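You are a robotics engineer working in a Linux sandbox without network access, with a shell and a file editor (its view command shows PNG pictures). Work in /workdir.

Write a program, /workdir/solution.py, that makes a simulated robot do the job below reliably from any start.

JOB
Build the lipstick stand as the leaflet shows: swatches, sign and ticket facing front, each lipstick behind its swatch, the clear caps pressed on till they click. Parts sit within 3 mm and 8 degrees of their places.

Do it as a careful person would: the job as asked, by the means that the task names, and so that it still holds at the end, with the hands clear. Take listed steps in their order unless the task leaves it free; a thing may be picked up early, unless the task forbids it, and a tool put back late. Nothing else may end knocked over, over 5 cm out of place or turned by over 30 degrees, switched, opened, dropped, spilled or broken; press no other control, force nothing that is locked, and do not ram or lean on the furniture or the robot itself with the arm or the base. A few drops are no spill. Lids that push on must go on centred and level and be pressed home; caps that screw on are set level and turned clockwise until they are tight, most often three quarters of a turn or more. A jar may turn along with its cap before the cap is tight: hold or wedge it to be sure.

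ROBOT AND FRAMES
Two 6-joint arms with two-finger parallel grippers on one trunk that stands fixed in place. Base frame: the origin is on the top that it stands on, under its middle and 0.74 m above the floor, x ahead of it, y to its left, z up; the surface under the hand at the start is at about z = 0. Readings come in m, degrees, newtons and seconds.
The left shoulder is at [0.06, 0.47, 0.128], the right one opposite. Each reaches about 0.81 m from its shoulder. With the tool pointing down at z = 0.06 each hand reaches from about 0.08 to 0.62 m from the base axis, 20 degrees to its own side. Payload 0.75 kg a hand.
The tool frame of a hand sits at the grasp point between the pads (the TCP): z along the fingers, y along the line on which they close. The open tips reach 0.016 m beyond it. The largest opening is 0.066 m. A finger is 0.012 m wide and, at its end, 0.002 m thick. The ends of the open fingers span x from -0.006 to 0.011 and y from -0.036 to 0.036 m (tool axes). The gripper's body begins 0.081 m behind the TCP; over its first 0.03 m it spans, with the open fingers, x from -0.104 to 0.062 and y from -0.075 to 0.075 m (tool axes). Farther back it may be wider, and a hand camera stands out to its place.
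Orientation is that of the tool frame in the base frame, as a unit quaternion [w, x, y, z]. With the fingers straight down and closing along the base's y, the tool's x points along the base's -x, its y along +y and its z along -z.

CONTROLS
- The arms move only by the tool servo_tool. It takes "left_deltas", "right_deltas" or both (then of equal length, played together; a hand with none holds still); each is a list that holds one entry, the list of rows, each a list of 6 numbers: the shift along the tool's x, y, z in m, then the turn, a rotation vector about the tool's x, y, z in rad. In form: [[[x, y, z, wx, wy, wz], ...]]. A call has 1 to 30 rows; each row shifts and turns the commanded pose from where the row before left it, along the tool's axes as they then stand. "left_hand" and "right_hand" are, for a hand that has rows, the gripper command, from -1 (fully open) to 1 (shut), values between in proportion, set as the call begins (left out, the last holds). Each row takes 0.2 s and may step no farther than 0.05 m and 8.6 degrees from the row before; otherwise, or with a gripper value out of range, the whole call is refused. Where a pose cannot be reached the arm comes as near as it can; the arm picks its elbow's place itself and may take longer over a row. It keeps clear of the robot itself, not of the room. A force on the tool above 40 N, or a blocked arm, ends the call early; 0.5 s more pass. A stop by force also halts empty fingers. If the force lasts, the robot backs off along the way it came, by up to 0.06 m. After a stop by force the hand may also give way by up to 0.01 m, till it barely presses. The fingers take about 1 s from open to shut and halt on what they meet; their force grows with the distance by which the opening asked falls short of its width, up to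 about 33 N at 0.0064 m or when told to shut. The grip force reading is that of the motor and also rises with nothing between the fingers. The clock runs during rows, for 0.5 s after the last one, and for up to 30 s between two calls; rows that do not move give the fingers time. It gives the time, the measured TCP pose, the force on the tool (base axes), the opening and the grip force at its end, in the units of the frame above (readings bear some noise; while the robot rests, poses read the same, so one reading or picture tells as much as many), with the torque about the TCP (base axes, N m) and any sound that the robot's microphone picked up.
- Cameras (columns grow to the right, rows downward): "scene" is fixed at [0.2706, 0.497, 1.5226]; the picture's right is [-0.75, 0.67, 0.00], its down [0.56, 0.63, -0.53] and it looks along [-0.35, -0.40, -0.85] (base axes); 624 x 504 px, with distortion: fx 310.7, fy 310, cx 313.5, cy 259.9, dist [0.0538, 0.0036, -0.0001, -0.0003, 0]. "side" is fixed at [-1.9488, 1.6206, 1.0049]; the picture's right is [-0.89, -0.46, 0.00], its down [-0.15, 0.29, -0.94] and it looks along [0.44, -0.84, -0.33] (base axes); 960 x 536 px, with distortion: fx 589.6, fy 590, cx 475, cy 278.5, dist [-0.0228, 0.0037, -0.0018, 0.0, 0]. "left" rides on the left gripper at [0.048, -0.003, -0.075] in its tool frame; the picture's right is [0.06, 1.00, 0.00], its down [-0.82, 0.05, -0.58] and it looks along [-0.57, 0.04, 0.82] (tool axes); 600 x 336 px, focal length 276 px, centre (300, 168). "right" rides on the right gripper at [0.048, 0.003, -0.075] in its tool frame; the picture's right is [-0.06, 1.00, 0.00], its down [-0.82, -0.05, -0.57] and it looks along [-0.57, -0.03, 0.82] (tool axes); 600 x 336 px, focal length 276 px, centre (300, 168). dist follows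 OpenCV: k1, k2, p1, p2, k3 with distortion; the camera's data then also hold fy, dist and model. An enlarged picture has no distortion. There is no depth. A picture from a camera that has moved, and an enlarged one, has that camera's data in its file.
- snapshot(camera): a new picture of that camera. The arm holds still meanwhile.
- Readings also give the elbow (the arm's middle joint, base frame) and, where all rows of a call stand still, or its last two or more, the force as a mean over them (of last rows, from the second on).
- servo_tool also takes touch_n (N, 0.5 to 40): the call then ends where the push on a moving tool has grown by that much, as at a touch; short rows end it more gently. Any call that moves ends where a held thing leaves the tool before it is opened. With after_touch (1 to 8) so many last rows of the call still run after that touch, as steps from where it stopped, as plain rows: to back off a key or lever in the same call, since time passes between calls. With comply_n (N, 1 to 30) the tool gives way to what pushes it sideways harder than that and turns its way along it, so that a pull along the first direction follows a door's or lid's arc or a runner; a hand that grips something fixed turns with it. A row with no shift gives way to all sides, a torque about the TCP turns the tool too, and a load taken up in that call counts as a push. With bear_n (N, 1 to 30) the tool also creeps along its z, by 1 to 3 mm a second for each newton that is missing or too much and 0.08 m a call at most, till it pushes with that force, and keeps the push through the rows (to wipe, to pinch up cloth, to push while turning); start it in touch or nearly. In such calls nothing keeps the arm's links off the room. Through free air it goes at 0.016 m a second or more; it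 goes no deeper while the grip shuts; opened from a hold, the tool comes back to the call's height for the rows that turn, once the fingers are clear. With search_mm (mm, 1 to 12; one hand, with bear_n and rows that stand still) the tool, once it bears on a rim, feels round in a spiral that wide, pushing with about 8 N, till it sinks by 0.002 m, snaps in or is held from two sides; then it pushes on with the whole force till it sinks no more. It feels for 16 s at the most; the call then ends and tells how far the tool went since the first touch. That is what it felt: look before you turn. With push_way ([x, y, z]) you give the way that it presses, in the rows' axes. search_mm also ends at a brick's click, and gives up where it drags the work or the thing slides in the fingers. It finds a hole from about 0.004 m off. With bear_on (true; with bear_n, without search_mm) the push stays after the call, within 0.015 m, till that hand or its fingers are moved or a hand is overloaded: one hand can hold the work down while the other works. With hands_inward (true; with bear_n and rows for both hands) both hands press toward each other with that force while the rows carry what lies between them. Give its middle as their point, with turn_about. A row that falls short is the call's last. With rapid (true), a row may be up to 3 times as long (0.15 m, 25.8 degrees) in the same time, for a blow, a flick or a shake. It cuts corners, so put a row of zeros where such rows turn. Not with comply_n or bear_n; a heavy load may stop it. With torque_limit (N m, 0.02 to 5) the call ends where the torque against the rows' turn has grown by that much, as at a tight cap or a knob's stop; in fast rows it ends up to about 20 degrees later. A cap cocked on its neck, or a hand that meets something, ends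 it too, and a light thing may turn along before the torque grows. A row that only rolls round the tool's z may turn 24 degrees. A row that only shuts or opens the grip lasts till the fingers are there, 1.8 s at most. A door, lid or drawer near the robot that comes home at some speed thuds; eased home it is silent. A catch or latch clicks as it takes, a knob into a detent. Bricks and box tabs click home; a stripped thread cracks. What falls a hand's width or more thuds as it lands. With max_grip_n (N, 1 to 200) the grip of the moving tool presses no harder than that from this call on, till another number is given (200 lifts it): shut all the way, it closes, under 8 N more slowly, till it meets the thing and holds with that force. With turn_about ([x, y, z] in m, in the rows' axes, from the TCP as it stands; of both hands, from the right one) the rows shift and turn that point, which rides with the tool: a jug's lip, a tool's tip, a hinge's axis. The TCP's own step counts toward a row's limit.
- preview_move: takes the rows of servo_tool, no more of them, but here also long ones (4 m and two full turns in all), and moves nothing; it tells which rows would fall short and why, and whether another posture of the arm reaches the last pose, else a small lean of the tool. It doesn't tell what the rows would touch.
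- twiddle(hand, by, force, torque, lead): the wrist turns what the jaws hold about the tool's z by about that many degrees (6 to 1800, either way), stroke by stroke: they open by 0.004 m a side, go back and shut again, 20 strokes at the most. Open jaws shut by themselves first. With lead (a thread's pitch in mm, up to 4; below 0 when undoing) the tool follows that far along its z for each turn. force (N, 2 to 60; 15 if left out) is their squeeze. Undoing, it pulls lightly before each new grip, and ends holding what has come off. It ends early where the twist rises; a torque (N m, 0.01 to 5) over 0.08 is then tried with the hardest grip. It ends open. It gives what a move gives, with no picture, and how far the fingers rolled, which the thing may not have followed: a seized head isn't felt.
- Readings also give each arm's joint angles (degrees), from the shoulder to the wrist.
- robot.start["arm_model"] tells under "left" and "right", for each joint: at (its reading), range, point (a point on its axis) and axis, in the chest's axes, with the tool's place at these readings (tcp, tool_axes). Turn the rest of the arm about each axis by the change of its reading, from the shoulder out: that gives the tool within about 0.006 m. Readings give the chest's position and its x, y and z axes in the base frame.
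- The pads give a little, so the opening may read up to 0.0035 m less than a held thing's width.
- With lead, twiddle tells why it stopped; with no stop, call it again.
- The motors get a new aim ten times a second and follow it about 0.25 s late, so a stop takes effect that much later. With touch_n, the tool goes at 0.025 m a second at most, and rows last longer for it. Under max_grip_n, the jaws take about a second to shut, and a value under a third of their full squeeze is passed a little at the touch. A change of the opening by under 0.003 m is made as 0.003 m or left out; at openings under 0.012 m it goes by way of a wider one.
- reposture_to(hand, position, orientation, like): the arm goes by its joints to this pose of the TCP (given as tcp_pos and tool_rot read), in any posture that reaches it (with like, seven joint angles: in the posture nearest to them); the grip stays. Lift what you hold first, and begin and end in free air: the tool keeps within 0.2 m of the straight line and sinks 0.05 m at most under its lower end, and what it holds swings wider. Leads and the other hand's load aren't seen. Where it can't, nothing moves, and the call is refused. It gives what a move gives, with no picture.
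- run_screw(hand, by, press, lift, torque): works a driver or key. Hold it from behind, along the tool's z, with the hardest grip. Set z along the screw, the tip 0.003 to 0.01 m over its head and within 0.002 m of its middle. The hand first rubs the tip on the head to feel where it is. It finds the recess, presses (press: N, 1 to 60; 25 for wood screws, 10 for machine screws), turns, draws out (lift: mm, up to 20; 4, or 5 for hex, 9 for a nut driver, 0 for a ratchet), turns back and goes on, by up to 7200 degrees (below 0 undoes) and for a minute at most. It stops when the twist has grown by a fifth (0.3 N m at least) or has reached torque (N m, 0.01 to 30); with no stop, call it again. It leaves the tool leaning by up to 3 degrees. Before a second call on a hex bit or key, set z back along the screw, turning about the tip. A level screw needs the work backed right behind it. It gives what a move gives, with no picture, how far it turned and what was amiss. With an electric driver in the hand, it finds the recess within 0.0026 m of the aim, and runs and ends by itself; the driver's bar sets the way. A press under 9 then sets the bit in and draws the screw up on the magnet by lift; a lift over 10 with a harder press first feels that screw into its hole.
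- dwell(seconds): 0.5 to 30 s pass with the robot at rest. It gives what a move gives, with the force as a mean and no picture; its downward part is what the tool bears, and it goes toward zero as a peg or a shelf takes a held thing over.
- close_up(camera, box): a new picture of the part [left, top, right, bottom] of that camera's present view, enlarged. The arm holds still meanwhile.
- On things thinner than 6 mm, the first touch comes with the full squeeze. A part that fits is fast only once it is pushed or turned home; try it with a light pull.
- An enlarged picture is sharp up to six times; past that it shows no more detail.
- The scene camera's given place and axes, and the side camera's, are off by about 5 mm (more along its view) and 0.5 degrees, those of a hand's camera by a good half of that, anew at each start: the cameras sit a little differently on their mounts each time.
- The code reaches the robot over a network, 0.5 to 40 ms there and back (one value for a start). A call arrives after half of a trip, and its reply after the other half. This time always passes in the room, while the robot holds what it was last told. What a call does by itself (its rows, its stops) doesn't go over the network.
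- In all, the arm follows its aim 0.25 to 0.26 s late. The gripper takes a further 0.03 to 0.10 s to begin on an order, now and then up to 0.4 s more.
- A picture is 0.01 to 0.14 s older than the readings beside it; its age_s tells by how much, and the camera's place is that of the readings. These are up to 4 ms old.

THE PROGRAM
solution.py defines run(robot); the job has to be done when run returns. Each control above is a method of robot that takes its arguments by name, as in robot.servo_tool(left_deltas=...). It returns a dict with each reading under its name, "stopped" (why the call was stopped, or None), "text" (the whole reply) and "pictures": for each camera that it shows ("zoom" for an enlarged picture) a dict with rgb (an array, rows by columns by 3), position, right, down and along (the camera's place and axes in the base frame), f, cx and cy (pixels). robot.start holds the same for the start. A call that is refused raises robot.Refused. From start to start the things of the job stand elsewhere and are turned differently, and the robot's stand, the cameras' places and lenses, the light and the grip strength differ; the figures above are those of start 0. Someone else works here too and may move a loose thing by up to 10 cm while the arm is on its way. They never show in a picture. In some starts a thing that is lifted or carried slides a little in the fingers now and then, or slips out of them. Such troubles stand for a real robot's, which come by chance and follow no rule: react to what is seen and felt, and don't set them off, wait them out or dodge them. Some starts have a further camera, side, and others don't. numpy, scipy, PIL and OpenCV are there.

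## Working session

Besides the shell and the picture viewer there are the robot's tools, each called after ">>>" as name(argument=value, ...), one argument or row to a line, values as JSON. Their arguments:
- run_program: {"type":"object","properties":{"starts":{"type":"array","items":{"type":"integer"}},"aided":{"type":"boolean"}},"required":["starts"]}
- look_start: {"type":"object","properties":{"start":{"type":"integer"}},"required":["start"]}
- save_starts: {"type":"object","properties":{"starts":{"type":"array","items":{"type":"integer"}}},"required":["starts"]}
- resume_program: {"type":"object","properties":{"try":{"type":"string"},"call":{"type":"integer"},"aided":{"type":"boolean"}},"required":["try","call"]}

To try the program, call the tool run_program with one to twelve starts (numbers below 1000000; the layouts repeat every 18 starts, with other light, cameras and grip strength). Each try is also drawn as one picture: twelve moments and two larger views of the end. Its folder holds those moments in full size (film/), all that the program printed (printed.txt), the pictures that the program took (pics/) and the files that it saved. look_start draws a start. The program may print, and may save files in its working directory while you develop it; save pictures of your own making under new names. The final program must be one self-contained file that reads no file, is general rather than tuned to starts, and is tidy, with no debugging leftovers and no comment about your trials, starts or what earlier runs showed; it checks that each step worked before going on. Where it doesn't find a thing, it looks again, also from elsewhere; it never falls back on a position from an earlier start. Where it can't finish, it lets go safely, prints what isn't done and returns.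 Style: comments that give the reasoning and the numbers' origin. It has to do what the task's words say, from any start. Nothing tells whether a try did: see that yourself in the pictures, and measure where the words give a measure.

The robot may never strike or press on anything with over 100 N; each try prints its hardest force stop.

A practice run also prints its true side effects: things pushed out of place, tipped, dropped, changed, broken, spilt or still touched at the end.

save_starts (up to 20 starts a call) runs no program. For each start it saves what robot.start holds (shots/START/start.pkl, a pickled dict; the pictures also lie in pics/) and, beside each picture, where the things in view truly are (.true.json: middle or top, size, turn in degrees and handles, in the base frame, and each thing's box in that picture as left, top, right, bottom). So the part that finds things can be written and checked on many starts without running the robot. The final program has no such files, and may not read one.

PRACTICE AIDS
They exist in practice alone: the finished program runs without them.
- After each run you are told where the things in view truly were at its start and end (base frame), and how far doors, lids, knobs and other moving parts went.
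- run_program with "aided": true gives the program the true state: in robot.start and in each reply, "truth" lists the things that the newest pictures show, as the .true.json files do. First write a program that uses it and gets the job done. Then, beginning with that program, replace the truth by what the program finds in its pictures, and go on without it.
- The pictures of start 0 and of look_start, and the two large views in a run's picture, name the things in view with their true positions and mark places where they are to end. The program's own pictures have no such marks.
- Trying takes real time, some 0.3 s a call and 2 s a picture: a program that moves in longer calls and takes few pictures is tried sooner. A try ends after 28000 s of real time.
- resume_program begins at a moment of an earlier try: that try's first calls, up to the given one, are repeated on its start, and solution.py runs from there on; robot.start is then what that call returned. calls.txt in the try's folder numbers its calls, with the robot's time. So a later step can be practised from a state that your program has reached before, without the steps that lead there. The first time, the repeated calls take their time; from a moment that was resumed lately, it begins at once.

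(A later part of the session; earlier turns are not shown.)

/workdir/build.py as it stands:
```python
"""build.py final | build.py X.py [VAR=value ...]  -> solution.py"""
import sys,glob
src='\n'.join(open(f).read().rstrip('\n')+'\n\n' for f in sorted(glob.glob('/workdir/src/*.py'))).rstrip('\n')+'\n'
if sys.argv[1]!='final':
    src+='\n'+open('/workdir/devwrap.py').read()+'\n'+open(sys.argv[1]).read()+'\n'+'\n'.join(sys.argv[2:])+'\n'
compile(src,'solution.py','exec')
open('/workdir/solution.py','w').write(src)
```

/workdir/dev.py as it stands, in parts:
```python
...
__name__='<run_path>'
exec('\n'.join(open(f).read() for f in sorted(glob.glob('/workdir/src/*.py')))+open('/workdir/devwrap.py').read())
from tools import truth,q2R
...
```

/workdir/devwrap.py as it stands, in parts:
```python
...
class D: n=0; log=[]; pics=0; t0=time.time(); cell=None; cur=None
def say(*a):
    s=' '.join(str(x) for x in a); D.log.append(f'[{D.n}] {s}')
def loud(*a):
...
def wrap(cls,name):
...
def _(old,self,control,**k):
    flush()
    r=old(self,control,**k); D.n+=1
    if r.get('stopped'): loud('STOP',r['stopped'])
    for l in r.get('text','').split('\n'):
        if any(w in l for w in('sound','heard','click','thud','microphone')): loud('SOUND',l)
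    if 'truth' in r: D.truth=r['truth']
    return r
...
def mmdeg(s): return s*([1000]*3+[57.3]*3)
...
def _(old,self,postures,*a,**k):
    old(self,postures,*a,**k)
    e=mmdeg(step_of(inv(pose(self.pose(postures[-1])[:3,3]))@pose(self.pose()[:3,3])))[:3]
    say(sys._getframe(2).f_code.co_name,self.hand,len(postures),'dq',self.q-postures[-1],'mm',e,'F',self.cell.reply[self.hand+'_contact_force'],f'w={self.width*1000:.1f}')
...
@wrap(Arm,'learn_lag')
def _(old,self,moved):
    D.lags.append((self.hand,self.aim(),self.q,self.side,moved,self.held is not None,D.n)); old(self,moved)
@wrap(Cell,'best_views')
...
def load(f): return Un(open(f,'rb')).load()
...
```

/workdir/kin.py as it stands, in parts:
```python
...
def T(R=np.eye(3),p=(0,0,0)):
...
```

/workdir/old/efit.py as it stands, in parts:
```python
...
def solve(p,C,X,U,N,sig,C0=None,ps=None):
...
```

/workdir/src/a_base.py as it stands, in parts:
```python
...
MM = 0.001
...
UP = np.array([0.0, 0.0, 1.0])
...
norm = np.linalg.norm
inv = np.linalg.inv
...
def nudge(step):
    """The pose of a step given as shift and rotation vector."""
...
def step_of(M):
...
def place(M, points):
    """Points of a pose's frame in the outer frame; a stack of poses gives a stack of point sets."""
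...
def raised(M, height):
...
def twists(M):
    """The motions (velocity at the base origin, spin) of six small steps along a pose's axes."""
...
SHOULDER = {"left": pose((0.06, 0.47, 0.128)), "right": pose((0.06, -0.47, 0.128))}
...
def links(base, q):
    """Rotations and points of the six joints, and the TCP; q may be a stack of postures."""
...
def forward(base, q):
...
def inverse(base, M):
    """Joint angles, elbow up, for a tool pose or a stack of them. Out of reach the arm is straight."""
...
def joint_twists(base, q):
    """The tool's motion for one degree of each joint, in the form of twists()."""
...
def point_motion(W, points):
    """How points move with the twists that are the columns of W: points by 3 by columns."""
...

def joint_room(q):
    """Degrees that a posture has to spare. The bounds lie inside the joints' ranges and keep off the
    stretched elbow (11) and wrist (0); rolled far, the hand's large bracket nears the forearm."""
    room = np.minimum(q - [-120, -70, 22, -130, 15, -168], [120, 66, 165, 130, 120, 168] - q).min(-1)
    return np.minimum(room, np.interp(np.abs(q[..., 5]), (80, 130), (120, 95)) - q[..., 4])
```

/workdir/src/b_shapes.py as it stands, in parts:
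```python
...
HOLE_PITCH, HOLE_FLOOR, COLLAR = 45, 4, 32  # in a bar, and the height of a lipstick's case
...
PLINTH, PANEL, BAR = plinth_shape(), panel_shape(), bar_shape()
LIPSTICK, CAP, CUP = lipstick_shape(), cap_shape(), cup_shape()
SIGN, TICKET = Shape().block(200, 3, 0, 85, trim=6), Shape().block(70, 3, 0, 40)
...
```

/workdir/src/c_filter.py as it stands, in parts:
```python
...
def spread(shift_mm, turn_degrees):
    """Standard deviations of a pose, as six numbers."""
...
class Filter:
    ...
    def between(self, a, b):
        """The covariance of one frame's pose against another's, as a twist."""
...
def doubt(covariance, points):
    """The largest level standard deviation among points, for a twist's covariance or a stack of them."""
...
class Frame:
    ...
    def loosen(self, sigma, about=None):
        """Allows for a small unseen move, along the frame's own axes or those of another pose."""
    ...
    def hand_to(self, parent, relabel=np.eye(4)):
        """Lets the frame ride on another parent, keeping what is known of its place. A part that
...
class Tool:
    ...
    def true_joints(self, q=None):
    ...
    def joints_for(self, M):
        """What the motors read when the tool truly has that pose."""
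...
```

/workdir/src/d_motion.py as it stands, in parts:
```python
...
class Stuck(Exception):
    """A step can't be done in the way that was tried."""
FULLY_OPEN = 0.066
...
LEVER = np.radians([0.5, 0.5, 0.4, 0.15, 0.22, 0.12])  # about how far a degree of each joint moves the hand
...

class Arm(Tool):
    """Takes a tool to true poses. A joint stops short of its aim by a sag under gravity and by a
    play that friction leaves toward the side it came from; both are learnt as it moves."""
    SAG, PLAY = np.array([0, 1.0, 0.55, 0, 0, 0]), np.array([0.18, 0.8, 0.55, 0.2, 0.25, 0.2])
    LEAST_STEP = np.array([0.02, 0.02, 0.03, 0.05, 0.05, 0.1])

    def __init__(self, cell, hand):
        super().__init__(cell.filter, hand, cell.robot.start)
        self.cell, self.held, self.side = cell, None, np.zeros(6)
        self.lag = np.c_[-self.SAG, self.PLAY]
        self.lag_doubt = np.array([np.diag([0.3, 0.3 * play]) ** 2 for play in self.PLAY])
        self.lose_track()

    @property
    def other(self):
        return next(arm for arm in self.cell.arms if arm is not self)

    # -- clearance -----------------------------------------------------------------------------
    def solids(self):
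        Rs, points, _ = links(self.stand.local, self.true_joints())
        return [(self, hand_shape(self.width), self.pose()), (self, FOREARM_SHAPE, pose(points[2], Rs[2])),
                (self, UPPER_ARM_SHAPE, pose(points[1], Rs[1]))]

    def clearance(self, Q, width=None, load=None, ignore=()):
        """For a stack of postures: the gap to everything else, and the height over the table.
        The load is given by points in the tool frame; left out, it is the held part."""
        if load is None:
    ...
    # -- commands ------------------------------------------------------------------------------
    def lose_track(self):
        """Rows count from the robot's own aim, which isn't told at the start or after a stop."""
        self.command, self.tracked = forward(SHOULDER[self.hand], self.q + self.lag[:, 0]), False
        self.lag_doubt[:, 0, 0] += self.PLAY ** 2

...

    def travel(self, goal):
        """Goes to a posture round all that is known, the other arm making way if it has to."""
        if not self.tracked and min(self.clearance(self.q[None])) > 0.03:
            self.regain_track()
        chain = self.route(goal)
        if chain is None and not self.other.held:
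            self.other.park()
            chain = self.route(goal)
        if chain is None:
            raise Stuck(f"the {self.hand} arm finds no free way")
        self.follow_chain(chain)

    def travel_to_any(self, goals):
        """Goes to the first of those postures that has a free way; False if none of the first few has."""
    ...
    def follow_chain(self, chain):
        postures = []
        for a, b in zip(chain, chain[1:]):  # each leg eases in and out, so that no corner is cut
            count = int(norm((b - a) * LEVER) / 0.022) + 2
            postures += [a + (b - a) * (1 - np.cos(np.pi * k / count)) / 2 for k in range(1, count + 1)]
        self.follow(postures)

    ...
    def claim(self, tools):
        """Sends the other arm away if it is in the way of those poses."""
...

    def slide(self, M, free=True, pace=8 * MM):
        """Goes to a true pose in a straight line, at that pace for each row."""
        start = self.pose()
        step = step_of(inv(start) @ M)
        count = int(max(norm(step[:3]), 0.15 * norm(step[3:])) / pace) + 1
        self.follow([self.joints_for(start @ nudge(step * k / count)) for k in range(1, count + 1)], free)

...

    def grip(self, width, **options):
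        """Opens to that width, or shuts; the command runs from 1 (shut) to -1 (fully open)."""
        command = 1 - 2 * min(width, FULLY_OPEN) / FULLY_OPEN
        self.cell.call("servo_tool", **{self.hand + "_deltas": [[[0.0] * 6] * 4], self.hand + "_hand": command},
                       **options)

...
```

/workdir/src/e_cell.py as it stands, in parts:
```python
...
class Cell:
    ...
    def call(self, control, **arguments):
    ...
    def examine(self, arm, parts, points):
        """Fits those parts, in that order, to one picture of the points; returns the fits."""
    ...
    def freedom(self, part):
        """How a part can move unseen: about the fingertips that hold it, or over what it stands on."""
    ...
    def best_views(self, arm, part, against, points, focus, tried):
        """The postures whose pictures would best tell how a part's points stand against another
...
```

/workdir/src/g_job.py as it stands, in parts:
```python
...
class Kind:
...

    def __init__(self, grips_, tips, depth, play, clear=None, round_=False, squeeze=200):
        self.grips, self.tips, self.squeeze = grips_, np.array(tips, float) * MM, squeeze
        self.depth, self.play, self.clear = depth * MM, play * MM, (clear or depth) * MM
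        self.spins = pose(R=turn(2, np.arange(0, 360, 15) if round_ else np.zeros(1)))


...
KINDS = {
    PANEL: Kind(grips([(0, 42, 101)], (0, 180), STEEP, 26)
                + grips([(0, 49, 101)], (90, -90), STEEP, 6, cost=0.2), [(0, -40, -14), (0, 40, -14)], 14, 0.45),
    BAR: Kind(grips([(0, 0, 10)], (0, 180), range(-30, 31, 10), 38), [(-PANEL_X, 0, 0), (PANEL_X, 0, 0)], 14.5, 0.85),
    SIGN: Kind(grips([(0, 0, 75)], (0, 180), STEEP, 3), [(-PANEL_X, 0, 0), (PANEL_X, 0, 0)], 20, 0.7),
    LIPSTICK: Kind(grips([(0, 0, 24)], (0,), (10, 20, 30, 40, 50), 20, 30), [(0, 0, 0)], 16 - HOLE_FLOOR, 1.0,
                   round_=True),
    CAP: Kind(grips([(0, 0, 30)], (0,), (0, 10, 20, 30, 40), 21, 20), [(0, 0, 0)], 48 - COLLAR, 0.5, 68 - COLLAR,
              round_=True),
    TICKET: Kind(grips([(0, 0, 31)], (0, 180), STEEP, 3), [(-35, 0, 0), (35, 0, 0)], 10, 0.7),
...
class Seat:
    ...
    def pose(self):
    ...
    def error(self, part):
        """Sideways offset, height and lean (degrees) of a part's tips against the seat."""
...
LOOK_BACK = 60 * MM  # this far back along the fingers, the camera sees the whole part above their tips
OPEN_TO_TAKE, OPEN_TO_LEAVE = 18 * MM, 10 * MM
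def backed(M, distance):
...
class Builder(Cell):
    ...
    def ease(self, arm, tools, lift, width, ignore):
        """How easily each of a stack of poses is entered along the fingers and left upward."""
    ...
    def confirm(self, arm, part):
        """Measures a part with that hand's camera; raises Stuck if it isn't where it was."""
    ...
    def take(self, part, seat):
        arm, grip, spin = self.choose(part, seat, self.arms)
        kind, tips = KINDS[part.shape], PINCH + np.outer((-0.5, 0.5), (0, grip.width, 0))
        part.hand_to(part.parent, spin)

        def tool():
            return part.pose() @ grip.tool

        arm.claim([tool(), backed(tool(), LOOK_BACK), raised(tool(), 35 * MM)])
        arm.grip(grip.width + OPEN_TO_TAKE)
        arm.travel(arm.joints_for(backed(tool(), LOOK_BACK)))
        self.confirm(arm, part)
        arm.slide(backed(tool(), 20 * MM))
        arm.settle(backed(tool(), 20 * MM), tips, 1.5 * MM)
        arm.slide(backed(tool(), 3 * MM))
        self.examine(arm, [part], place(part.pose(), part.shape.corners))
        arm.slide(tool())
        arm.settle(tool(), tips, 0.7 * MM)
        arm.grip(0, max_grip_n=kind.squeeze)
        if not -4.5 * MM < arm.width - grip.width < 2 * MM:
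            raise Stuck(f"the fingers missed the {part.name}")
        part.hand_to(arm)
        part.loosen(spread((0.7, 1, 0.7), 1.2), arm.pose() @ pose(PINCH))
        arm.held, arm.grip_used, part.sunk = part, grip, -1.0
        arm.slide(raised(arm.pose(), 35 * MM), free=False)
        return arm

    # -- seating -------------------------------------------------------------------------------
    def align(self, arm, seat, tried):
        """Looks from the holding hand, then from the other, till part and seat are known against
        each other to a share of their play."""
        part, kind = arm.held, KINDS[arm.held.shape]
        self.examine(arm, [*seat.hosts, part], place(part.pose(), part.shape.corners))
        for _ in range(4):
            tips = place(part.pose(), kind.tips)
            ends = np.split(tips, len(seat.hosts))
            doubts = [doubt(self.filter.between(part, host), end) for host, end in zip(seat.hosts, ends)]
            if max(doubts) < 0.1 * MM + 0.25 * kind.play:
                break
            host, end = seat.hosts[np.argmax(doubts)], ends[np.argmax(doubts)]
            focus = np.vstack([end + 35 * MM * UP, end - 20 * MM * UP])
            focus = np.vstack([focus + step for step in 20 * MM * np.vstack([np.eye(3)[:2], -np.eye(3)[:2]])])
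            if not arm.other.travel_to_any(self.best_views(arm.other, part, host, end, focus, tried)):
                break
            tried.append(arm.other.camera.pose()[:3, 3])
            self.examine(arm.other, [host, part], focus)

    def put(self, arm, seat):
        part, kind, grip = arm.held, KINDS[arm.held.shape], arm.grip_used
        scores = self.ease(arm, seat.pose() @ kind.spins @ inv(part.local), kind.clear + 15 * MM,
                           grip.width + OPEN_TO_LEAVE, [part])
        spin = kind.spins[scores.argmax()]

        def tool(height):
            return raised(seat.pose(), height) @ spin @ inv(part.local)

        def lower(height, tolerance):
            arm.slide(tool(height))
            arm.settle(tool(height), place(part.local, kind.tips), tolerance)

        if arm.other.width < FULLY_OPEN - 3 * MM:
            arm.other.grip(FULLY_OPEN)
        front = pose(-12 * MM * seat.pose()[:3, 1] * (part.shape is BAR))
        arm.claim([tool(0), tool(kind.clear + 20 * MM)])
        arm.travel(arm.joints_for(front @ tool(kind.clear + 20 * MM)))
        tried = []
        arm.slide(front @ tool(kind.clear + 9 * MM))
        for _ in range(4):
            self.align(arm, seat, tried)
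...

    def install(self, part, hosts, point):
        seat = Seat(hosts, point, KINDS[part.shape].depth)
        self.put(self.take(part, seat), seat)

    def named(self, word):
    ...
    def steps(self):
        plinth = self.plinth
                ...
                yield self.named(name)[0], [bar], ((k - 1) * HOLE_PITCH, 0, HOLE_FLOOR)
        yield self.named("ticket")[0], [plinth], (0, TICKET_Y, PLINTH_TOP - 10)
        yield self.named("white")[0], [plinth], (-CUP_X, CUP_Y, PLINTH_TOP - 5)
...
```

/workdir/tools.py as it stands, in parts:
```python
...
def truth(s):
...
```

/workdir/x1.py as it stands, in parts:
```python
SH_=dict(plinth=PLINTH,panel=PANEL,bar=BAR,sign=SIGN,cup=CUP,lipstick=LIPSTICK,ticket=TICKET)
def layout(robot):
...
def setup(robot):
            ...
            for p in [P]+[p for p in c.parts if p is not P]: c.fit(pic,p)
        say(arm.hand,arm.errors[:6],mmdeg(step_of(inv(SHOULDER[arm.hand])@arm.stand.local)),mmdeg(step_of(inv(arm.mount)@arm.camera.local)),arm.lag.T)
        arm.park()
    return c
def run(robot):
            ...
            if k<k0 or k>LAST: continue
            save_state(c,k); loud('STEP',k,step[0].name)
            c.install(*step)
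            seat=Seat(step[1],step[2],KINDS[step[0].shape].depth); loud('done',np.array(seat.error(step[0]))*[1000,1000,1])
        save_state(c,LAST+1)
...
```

```bash
cd /workdir && cp -r src old/src_ctx3 && python3 - <<'E'
import re
p='src/a_base.py'; s=open(p).read()
s=s.replace('''def joint_room(q):''','''def weight_moments(q):
    """The moment of the arm's weight about each joint, in kg m. The masses at the elbow, the wrist
    and the TCP are estimates; what counts is how the moments change with the posture."""
    _, points, tcp = links(pose(), q + np.vstack([np.zeros(6), np.eye(6)]))
    heights = (0.8 * points[2] + 1.2 * points[3] + 0.45 * tcp)[:, 2]
    return np.degrees(heights[1:] - heights[0])


def joint_room(q):''')
open(p,'w').write(s)
p='src/d_motion.py'; s=open(p).read()
a=s.index('class Arm(Tool):'); b=s.index('    @property\n    def other')
s=s[:a]+'''class Arm(Tool):
    """Takes a tool to true poses. A joint stops short of its aim by a sag under the arm's weight and
    by a play that friction leaves toward the side it came from; both are learnt as it moves."""
    # Measured in free air, in degrees: sag and added play for each kg m, and the play without load.
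    SAG, DRAG = np.array([0, 1.15, 0.9, 5.0, 7.0, 0]), np.array([0, 0.95, 0.85, 0, 0, 0])
    PLAY = np.array([0.17, 0.03, 0.05, 0.13, 0.22, 0.16])
    # Every move also misses its aim at random, by about 0.4 mm and 0.08 degrees; per joint that is:
    JITTER = np.array([0.07, 0.12, 0.2, 0.12, 0.17, 0.14])
    GIVE = np.array([1.0, 0.22, 0.25, 1.0, 1.4, 3.0])  # degrees for each N m; 1.4 N a mm at the hand
    JOINT_SETS = np.array(list(itertools.product((False, True), repeat=6))[1:])

    def __init__(self, cell, hand):
        super().__init__(cell.filter, hand, cell.robot.start)
        self.cell, self.held = cell, None
        self.lag = np.tile([0.0, 1.0, 1.0], (6, 1))  # for each joint an offset, and shares of sag and play
        self.lag_doubt = np.tile(np.diag([0.1, 0.2, 0.2]) ** 2, (6, 1, 1))
        self.lose_track()

'''+s[b:]
a=s.index('    def lose_track(self):'); b=s.index('    def travel(self, goal):')
s=s[:a]+'''    def lag_terms(self, q, side):
        moments = weight_moments(q)
        return np.c_[np.ones(6), self.SAG * moments, side * (self.PLAY + self.DRAG * np.abs(moments))]

    def aim_for(self, q, side=0):
        """The aim that brings each joint to q, moving to that side; with no side, that keeps it there."""
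        return q + (self.lag_terms(q, side) * self.lag).sum(1)

    def lose_track(self):
        """Rows count from the robot's own aim, which isn't told at the start or after a stop."""
        self.command, self.tracked = forward(SHOULDER[self.hand], self.q), False
        self.lag_doubt[:, 0, 0] += self.JITTER ** 2 * 9

    def regain_track(self):
        """Sets the aim outright, a little over where the hand is."""
        self.command = raised(forward(SHOULDER[self.hand], self.aim_for(self.q)), 5 * MM)
        quaternion = np.roll(Rotation.from_matrix(self.command[:3, :3]).as_quat(), 1)
        self.cell.call("reposture_to", hand=self.hand, position=self.command[:3, 3].tolist(),
                       orientation=quaternion.tolist(), like=self.cell.reply[self.hand + "_joint angles"])
        self.tracked = True

    def play_aims(self, aims, **options):
        """Sends the joints' aims as rows, none over 48 mm or 8.3 degrees (the limits are 50 and 8.6)."""
        rows = []
        for aim in aims:
            target = forward(SHOULDER[self.hand], aim)
            step = step_of(inv(self.command) @ target)
            count = int(max(norm(step[:3]) / 0.048, np.degrees(norm(step[3:])) / 8.3)) + 1
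            for left in range(count, 0, -1):
                row = step_of(inv(self.command) @ target) / left
                rows.append(row.tolist())
                self.command = self.command @ nudge(row)
        for k in range(0, len(rows), 30):
            reply = self.cell.call("servo_tool", **{self.hand + "_deltas": [rows[k:k + 30]]}, **options)
            if reply["stopped"]:
                self.lose_track()
                raise Stuck(f"the {self.hand} arm was stopped: {reply['stopped']}")

    def follow(self, postures, free=True, primed=False):
        """Goes through postures, aiming each joint beyond them by its lag. Primed, it first takes up
        the play, so that all joints start together. Only free air teaches anything about the lag."""
        start, q, side, aims = self.q, self.q, np.zeros(6), []
        for posture in postures:
            moving = np.abs(posture - q) > 0.2 * self.JITTER
            side, q = np.where(moving, np.sign(posture - q), side), np.where(moving, posture, q)
            if primed and not aims:
                aims.append(self.aim_for(start, 0.8 * side))
            aims.append(self.aim_for(q, side))
        self.play_aims(aims)
        self.lag_doubt[:, 0, 0] += (self.JITTER * (0.15 + 2 * norm((q - start) * LEVER))) ** 2
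        if free:
            self.learn_lag(side, np.abs(self.q - start) > 0.3 * self.JITTER)

    def learn_lag(self, side, moved):
        h = self.lag_terms(self.q, side)
        Ph = np.einsum("jab,jb->ja", self.lag_doubt, h)
        surprise = inverse(SHOULDER[self.hand], self.command) - self.aim_for(self.q, side)
        variance = np.maximum((Ph * h).sum(1) + self.JITTER ** 2, (surprise / 3) ** 2)
        gain = Ph * (moved * (side != 0) / variance)[:, None]
        self.lag = self.lag + gain * surprise[:, None]
        self.lag_doubt = self.lag_doubt - gain[:, :, None] * Ph[:, None]

'''+s[b:]
s=s.replace('LEVER) / 0.022) + 2','LEVER) / 0.03) + 2')
a=s.index('    def slide(self'); b=s.index('    def grip(self')
s=s[:a]+'''    def slide(self, M, free=True, pace=10 * MM):
        """Goes to a true pose in a straight line, at that pace for each row."""
        start = self.pose()
        step = step_of(inv(start) @ M)
        count = int(max(norm(step[:3]), 0.15 * norm(step[3:])) / pace) + 1
        self.follow([self.joints_for(start @ nudge(step * k / count)) for k in range(1, count + 1)], free, True)

    def swung(self, q, point, height):
        """That posture with a point of the tool brought to a height by the shoulder alone. Friction
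        holds the other joints meanwhile, so this is the one move that has next to no jitter sideways."""
        at = place(self.pose(q), [point])
        rate = point_motion(joint_twists(self.stand.local, self.true_joints(q)), at)[0, 2, 1]
        return q + np.eye(6)[1] * (height - at[0, 2]) / rate

    def settle(self, goal, points, tolerance, tries=12):
        """Corrects till points of the tool would pass within the tolerance of where the goal has them,
        on a swing of the shoulder. Each time only those joints move that gain more than they jitter."""
        M, J = self.pose(goal), joint_twists(self.stand.local, self.true_joints(goal))
        V = point_motion(J, place(M, points))
        sideways = V[:, :2] - V[:, :2, 1, None] * (V[:, 2] / V[:, 2, 1, None])[:, None]
        A = np.vstack([sideways.reshape(-1, 6) / tolerance, V[:, 2] / (1.2 * MM), J[3:] / np.radians(1)])
        chosen = A * self.JOINT_SETS[:, None]
        jitter = ((chosen @ np.linalg.solve(J, twists(M) * spread(0.4, 0.08))) ** 2).sum((1, 2))
        for k in range(tries):
            miss = A @ (goal - self.q)
            if np.abs(miss).max() < 1 + 0.06 * k:
                break
            steps = np.linalg.pinv(chosen) @ miss
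            self.follow([self.q + steps[np.argmin(((miss - steps @ A.T) ** 2).sum(1) + 0.2 * jitter)]])

    def press(self, goal, point, newtons):
        """Stays in a posture while a point of the tool pushes straight down with about that force."""
        J = joint_twists(self.stand.local, self.true_joints(goal))
        torques = -newtons * np.degrees(point_motion(J, place(self.pose(goal), [point]))[0, 2])
        self.play_aims([self.aim_for(goal, np.tanh(torques / 0.2)) + self.GIVE * torques] * 2)

'''+s[b:]
s=s.replace('[[[0.0] * 6] * 4]','[[[0.0] * 6]]')
open(p,'w').write(s)

p='src/g_job.py'; s=open(p).read()
a=s.index('        arm.claim([tool(), backed(tool(), LOOK_BACK)'); b=s.index('        arm.grip(0, max_grip_n')
s=s[:a]+'''        arm.claim([tool(), backed(tool(), LOOK_BACK), raised(tool(), 35 * MM)])
        arm.grip(grip.width + OPEN_TO_TAKE)
        arm.travel(arm.joints_for(backed(tool(), LOOK_BACK)))
        self.confirm(arm, part)
        arm.slide(backed(tool(), 25 * MM))
        arm.settle(arm.joints_for(backed(tool(), 25 * MM)), tips, 1.5 * MM)
        self.confirm(arm, part)
        arm.slide(tool(), pace=6 * MM)
        arm.settle(arm.joints_for(tool()), tips, 0.7 * MM)
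'''+s[b:]
s=s.replace('arm.slide(raised(arm.pose(), 35 * MM), free=False)','arm.slide(raised(arm.pose(), 35 * MM), free=False, pace=6 * MM)')
a=s.index('    def align(self'); b=s.index('    def install(self')
s=s[:a]+'''    def align(self, arm, seat, tried):
        """Looks from the holding hand, then from the other, till part and seat are known against
        each other to a share of their play."""
        part, kind = arm.held, KINDS[arm.held.shape]
        self.examine(arm, [*seat.hosts, part], place(part.pose(), part.shape.corners))
        for looks in range(4):
            ends = np.split(place(part.pose(), kind.tips), len(seat.hosts))
            doubts = [doubt(self.filter.between(part, host), end) for host, end in zip(seat.hosts, ends)]
            if max(doubts) < (0.15 + 0.05 * looks) * MM + 0.3 * kind.play:
                break
            host, end = seat.hosts[np.argmax(doubts)], ends[np.argmax(doubts)]
            focus = np.vstack([end + 35 * MM * UP, end - 20 * MM * UP])
            focus = np.vstack([focus + step for step in 20 * MM * np.vstack([np.eye(3)[:2], -np.eye(3)[:2]])])
            if not arm.other.travel_to_any(self.best_views(arm.other, part, host, end, focus, tried)):
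                break
            tried.append(arm.other.camera.pose()[:3, 3])
            self.examine(arm.other, [host, part], focus)

    def enter(self, arm, seat, tool, offset):
        """Dips the tips into the mouth of the seat, aimed off by the offset; False if they land on its rim."""
        part, kind = arm.held, KINDS[arm.held.shape]
        tips, mouth = place(part.local, kind.tips), pose(offset) @ tool(kind.depth)
        tip = tips.mean(0)
        level = place(mouth, tip)[2]
        hover = arm.swung(arm.joints_for(mouth), tip, level + 3 * MM)
        if kind.clear > kind.depth:
            arm.slide(tool(kind.clear + 4 * MM))
            arm.settle(arm.joints_for(tool(kind.clear + 4 * MM)), tips, 0.7 * MM)
        arm.slide(arm.pose(hover), pace=4 * MM)
        arm.settle(hover, tips, 0.5 * kind.play)
        for dip in (min(3.5 * MM, kind.depth), min(6 * MM, kind.depth + MM)):
            arm.follow(np.linspace(arm.q, arm.swung(arm.q, tip, level - dip), 4)[1:], free=False)
            if place(arm.pose(), tip)[2] < level - 2.2 * MM:
                return True
        arm.follow([arm.swung(arm.q, tip, level + 6 * MM)], free=False, primed=True)
        return False

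    def press_home(self, arm, seat, tool):
        part, kind = arm.held, KINDS[arm.held.shape]
        arm.slide(tool(-MM), free=False, pace=2.5 * MM)
        goal = arm.q
        for newtons in kind.forces:
            arm.press(goal, part.local[:3, 3], newtons)
            seat.error(part)

    def put(self, arm, seat):
        part, kind, grip = arm.held, KINDS[arm.held.shape], arm.grip_used
        scores = self.ease(arm, seat.pose() @ kind.spins @ inv(part.local), kind.clear + 15 * MM,
                           grip.width + OPEN_TO_LEAVE, [part])
        spin = kind.spins[scores.argmax()]

        def tool(height):
            return raised(seat.pose(), height) @ spin @ inv(part.local)

        if arm.other.width < FULLY_OPEN - 3 * MM:
            arm.other.grip(FULLY_OPEN)
        front = pose(-12 * MM * seat.pose()[:3, 1] * (part.shape is BAR))
        arm.claim([tool(0), tool(kind.clear + 20 * MM)])
        arm.travel(arm.joints_for(front @ tool(kind.clear + 20 * MM)))
        tried = []
        for attempt in range(8):
            if attempt % 2 or not attempt:
                arm.slide(front @ tool(kind.clear + 8 * MM))
                self.align(arm, seat, tried)
                arm.claim([tool(0), backed(tool(0), LOOK_BACK)])
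            offset = np.r_[self.rng.standard_normal(2), 0] * 0.6 * kind.play * (attempt and not attempt % 2)
            if self.enter(arm, seat, tool, offset):
                break
            part.loosen(self.freedom(part)[0] / 8, self.freedom(part)[1])
        else:
            raise Stuck(f"the {part.name} doesn't go into its place")
        self.press_home(arm, seat, tool)
        self.examine(arm, [*seat.hosts, part], place(part.pose(), part.shape.corners))
        seat.error(part)
        arm.play_aims([arm.aim_for(arm.q)])
        part.hand_to(self.plinth)
        part.loosen(spread(0.7, 1))
        arm.held = None
        arm.grip(grip.width + OPEN_TO_LEAVE)
        arm.slide(backed(arm.pose(), LOOK_BACK))
        self.examine(arm, [*seat.hosts, part], place(part.pose(), part.shape.corners))

'''+s[b:]
s=s.replace('clear=None, round_=False, squeeze=200):','clear=None, round_=False, squeeze=200, forces=(3,)):').replace('''        self.depth, self.play, self.clear = depth''','''        self.forces = forces
        self.depth, self.play, self.clear = depth''')
s=s.replace('''68 - COLLAR,
              round_=True)''','''68 - COLLAR,
              round_=True, forces=(4, 8, 12, 16, 20, 24, 28))''')
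s=s.replace('''        yield self.named("ticket")''','''        for cap, stick in zip(self.named("cap"), self.named("lipstick")):
            yield cap, [stick], (0, 0, COLLAR)
        yield self.named("ticket")''')
open(p,'w').write(s)
p='devwrap.py'; s=open(p).read()
s=s.replace('''def _(old,self,moved):
    D.lags.append((self.hand,self.aim(),self.q,self.side,moved,self.held is not None,D.n)); old(self,moved)''','''def _(old,self,side,moved):
    D.lags.append((self.hand,inverse(SHOULDER[self.hand],self.command),self.q,side,moved,self.held is not None,D.n)); old(self,side,moved)
@wrap(Arm,'settle')
def _(old,self,goal,points,tol,**k):
    n=D.n; D.quiet=1
    try: old(self,goal,points,tol,**k)
    finally: D.quiet=0
    say('settle',self.hand,D.n-n,'calls',((place(self.pose(),points)-place(self.pose(goal),points))*1000).ravel())
@wrap(Arm,'press')
def _(old,self,goal,point,N):
    old(self,goal,point,N); say('press',N,'dq',self.q-goal,'mm',(place(self.pose(),point)-place(self.pose(goal),point))*1000,'F',self.cell.reply[self.hand+'_contact_force'],f'w={self.width*1000:.1f}')
@wrap(Builder,'enter')
def _(old,self,arm,seat,tool,offset):
    part=arm.held; r=old(self,arm,seat,tool,offset); loud('enter',r,offset[:2]*1000) if not r else say('enter',r,offset[:2]*1000); return r''')
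s=s.replace('''    e=mmdeg(step_of(inv(pose(self.pose(postures[-1])''','''    if getattr(D,'quiet',0): return
    e=mmdeg(step_of(inv(pose(self.pose(postures[-1])''')
s=s.replace('''s=' '.join(str(x) for x in a); D.log.append(f'[{D.n}] {s}')''','''s=' '.join(str(x) for x in a); D.log.append(f'[{D.n} {getattr(D,"clock",0):.0f}s] {s}')''')
s=s.replace('''    if r.get('stopped'): loud''','''    D.clock=r.get('clock',getattr(D,'clock',0))
    if r.get('stopped'): loud''')
open(p,'w').write(s)
p='x1.py'; s=open(p).read()
s=s.replace("ticket=TICKET)","ticket=TICKET,cap=CAP)").replace(",arm.lag.T)",",arm.lag.T.ravel())")
s=s.replace('''            c.install(*step)
''','''            for tries in range(2):
                try: c.install(*step); break
                except Stuck as e:
                    loud('STUCK',e)
                    if 'left the tool' not in str(e): raise
                    arm=step[0].parent; arm.held=None; step[0].hand_to(None); step[0].put(M0,spread(2,2)); step[0].sunk=sunk; arm.grip(.05); arm.slide(backed(arm.pose(),.04),free=False)
''').replace("loud('STEP',k,step[0].name)","loud('STEP',k,step[0].name); M0=step[0].pose(); sunk=step[0].sunk")
open(p,'w').write(s)
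E
python3 -c "
from tools import truth
for s in range(18): print(s,[(t['name'],t['centre'][:2]) for t in truth(s) if 'cap' in t['name']], len(truth(s)))
print([t for t in truth(1) if 'cap' in t['name'] or 'leaf' in t['name']])"
```

```text
0 [] 15
1 [('lipstick cap', [0.093, -0.074])] 16
2 [('lipstick cap', [0.283, -0.416])] 16
3 [('lipstick cap', [0.341, -0.167])] 16
4 [('lipstick cap', [0.278, -0.195])] 16
5 [('lipstick cap', [0.083, -0.237])] 16
6 [('lipstick cap', [0.231, -0.195])] 16
7 [] 16
8 [('lipstick cap', [0.098, -0.016])] 16
9 [('lipstick cap', [0.261, -0.254])] 16
10 [('lipstick cap', [0.123, -0.093])] 16
11 [] 16
12 [] 16
13 [('lipstick cap', [0.258, -0.251])] 16
14 [('lipstick cap', [0.086, -0.218])] 16
15 [] 16
16 [('lipstick cap', [0.121, -0.129])] 16
17 [('lipstick cap', [0.241, -0.213])] 16
[{'name': 'lipstick cap', 'centre': [0.093, -0.074, 0.022], 'size': [0.021, 0.021, 0.043], 'yaw': -75.0, 'tilt': 0, 'foot_top_z': [0.0, 0.043], 'box': [278, 318, 285, 329]}]
```

```bash
cd /workdir && python3 build.py x1.py LAST=4
```

```text
(no output)
```

>>> run_program(
  starts=[0,1],
  aided=true,
)

```text
start 0: the program ran to its end; ended at 383 s after 203 calls; force stops 0; side effects: none; picture: runs/018_start0/film.png
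truly, at the start (base frame, m): lipstick stand plinth middle [0.27, 0.021, 0.011], turned -85.0 degrees; stepped side panel middle [0.291, 0.26, 0.066], turned -90.0 degrees; stepped side panel middle [0.291, 0.2, 0.066], turned -90.0 degrees; pale swatch bar middle [0.289, -0.251, 0.008], turned -79.0 degrees; dark swatch bar middle [0.406, -0.226, 0.008], turned -92.0 degrees; header sign middle [0.403, 0.28, 0.047], turned -90.0 degrees; white swab cup middle [0.087, 0.207, 0.021], turned -65.0 degrees; grey swab cup middle [0.174, 0.249, 0.021], turned -62.0 degrees; beige lipstick middle [0.222, -0.291, 0.034], turned -93.0 degrees; pink lipstick middle [0.127, -0.089, 0.034], turned -63.0 degrees; orange lipstick middle [0.239, -0.43, 0.034], turned -120.0 degrees; red lipstick middle [0.1, -0.174, 0.034], turned -66.0 degrees; purple lipstick middle [0.097, -0.287, 0.034], turned -126.0 degrees; brown lipstick middle [0.218, -0.234, 0.034], turned -88.0 degrees; lipstick stand leaflet middle [0.551, -0.194, 0.133], turned -92.0 degrees
truly, at the end (base frame, m): lipstick stand plinth middle [0.27, 0.021, 0.011], turned -85.0 degrees; stepped side panel middle [0.303, -0.061, 0.07], turned -85.0 degrees; stepped side panel middle [0.287, 0.108, 0.07], turned -85.0 degrees; pale swatch bar middle [0.261, 0.02, 0.046], turned -85.0 degrees; dark swatch bar middle [0.304, 0.029, 0.101], turned -85.0 degrees; header sign middle [0.337, 0.027, 0.145], turned -85.0 degrees; white swab cup middle [0.087, 0.207, 0.021], turned -65.0 degrees; grey swab cup middle [0.174, 0.249, 0.021], turned -62.0 degrees; beige lipstick middle [0.222, -0.291, 0.034], turned -93.0 degrees; pink lipstick middle [0.127, -0.089, 0.034], turned -63.0 degrees; orange lipstick middle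 [0.239, -0.43, 0.034], turned -120.0 degrees; red lipstick middle [0.1, -0.174, 0.034], turned -66.0 degrees; purple lipstick middle [0.097, -0.287, 0.034], turned -126.0 degrees; brown lipstick middle [0.218, -0.234, 0.034], turned -88.0 degrees; lipstick cap middle [0.207, -0.125, 0.022], turned -90.0 degrees; lipstick cap middle [0.143, -0.177, 0.022], turned -94.0 degrees
[31] STEP 0 stepped side panel1
[65] done [ 1.12 -0.35  0.96]
[65] STEP 1 stepped side panel0
[99] done [1.57 0.65 0.68]
[99] STEP 2 pale swatch bar
[128] done [0.43 0.99 0.27]
[128] STEP 3 dark swatch bar
[163] done [ 6.56 19.49  2.2 ]
[163] STEP 4 header sign
[203] done [ 1.93 11.12  1.2 ]
calls 203 pics 46 762s

start 1: the program ran to its end; ended at 409 s after 216 calls; force stops 0; side effects: none; picture: runs/018_start1/film.png
truly, at the start (base frame, m): lipstick stand plinth middle [0.287, -0.029, 0.011], turned -68.0 degrees; stepped side panel middle [0.341, 0.21, 0.066], turned -90.0 degrees; stepped side panel middle [0.341, 0.15, 0.066], turned -90.0 degrees; pale swatch bar middle [0.343, -0.294, 0.008], turned -76.0 degrees; dark swatch bar middle [0.423, -0.308, 0.008], turned -89.0 degrees; header sign middle [0.453, 0.23, 0.047], turned -90.0 degrees; price ticket middle [0.336, 0.29, 0.028], turned -90.0 degrees; white swab cup middle [0.118, 0.055, 0.021], turned -85.0 degrees; grey swab cup middle [0.202, 0.275, 0.021], turned -106.0 degrees; beige lipstick middle [0.168, -0.26, 0.034], turned -60.0 degrees; pink lipstick middle [0.271, -0.192, 0.034], turned -83.0 degrees; orange lipstick middle [0.348, -0.465, 0.034], turned -91.0 degrees; red lipstick middle [0.168, -0.193, 0.034], turned -93.0 degrees; purple lipstick middle [0.251, -0.38, 0.034],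 turned -102.0 degrees; brown lipstick middle [0.259, -0.332, 0.034], turned -95.0 degrees; lipstick cap middle [0.093, -0.074, 0.022], turned -75.0 degrees
truly, at the end (base frame, m): lipstick stand plinth middle [0.287, -0.029, 0.011], turned -68.0 degrees; stepped side panel middle [0.342, -0.098, 0.07], turned -68.0 degrees; stepped side panel middle [0.278, 0.059, 0.07], turned -68.0 degrees; pale swatch bar middle [0.279, -0.032, 0.046], turned -68.0 degrees; dark swatch bar middle [0.317, -0.017, 0.086], turned -67.0 degrees; header sign middle [0.349, -0.003, 0.145], turned -68.0 degrees; price ticket middle [0.336, 0.29, 0.028], turned -90.0 degrees; white swab cup middle [0.118, 0.055, 0.021], turned -85.0 degrees; grey swab cup middle [0.202, 0.275, 0.021], turned -106.0 degrees; beige lipstick middle [0.168, -0.26, 0.034], turned -60.0 degrees; pink lipstick middle [0.271, -0.192, 0.034], turned -83.0 degrees; orange lipstick middle [0.348, -0.465, 0.034], turned -91.0 degrees; red lipstick middle [0.168, -0.193, 0.034], turned -93.0 degrees; purple lipstick middle [0.251, -0.38, 0.034], turned -102.0 degrees; brown lipstick middle [0.259, -0.332, 0.034], turned -95.0 degrees; lipstick cap middle [0.093, -0.074, 0.022], turned -75.0 degrees
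[31] STEP 0 stepped side panel1
[68] done [1.84 0.54 0.88]
[68] STEP 1 stepped side panel0
[105] done [0.27 0.91 0.3 ]
[105] STEP 2 pale swatch bar
[137] done [1.59 2.66 0.75]
[137] STEP 3 dark swatch bar
[177] done [1.79 2.52 0.55]
[177] STEP 4 header sign
[216] done [ 3.92 -6.92  1.13]
calls 216 pics 49 792s
```

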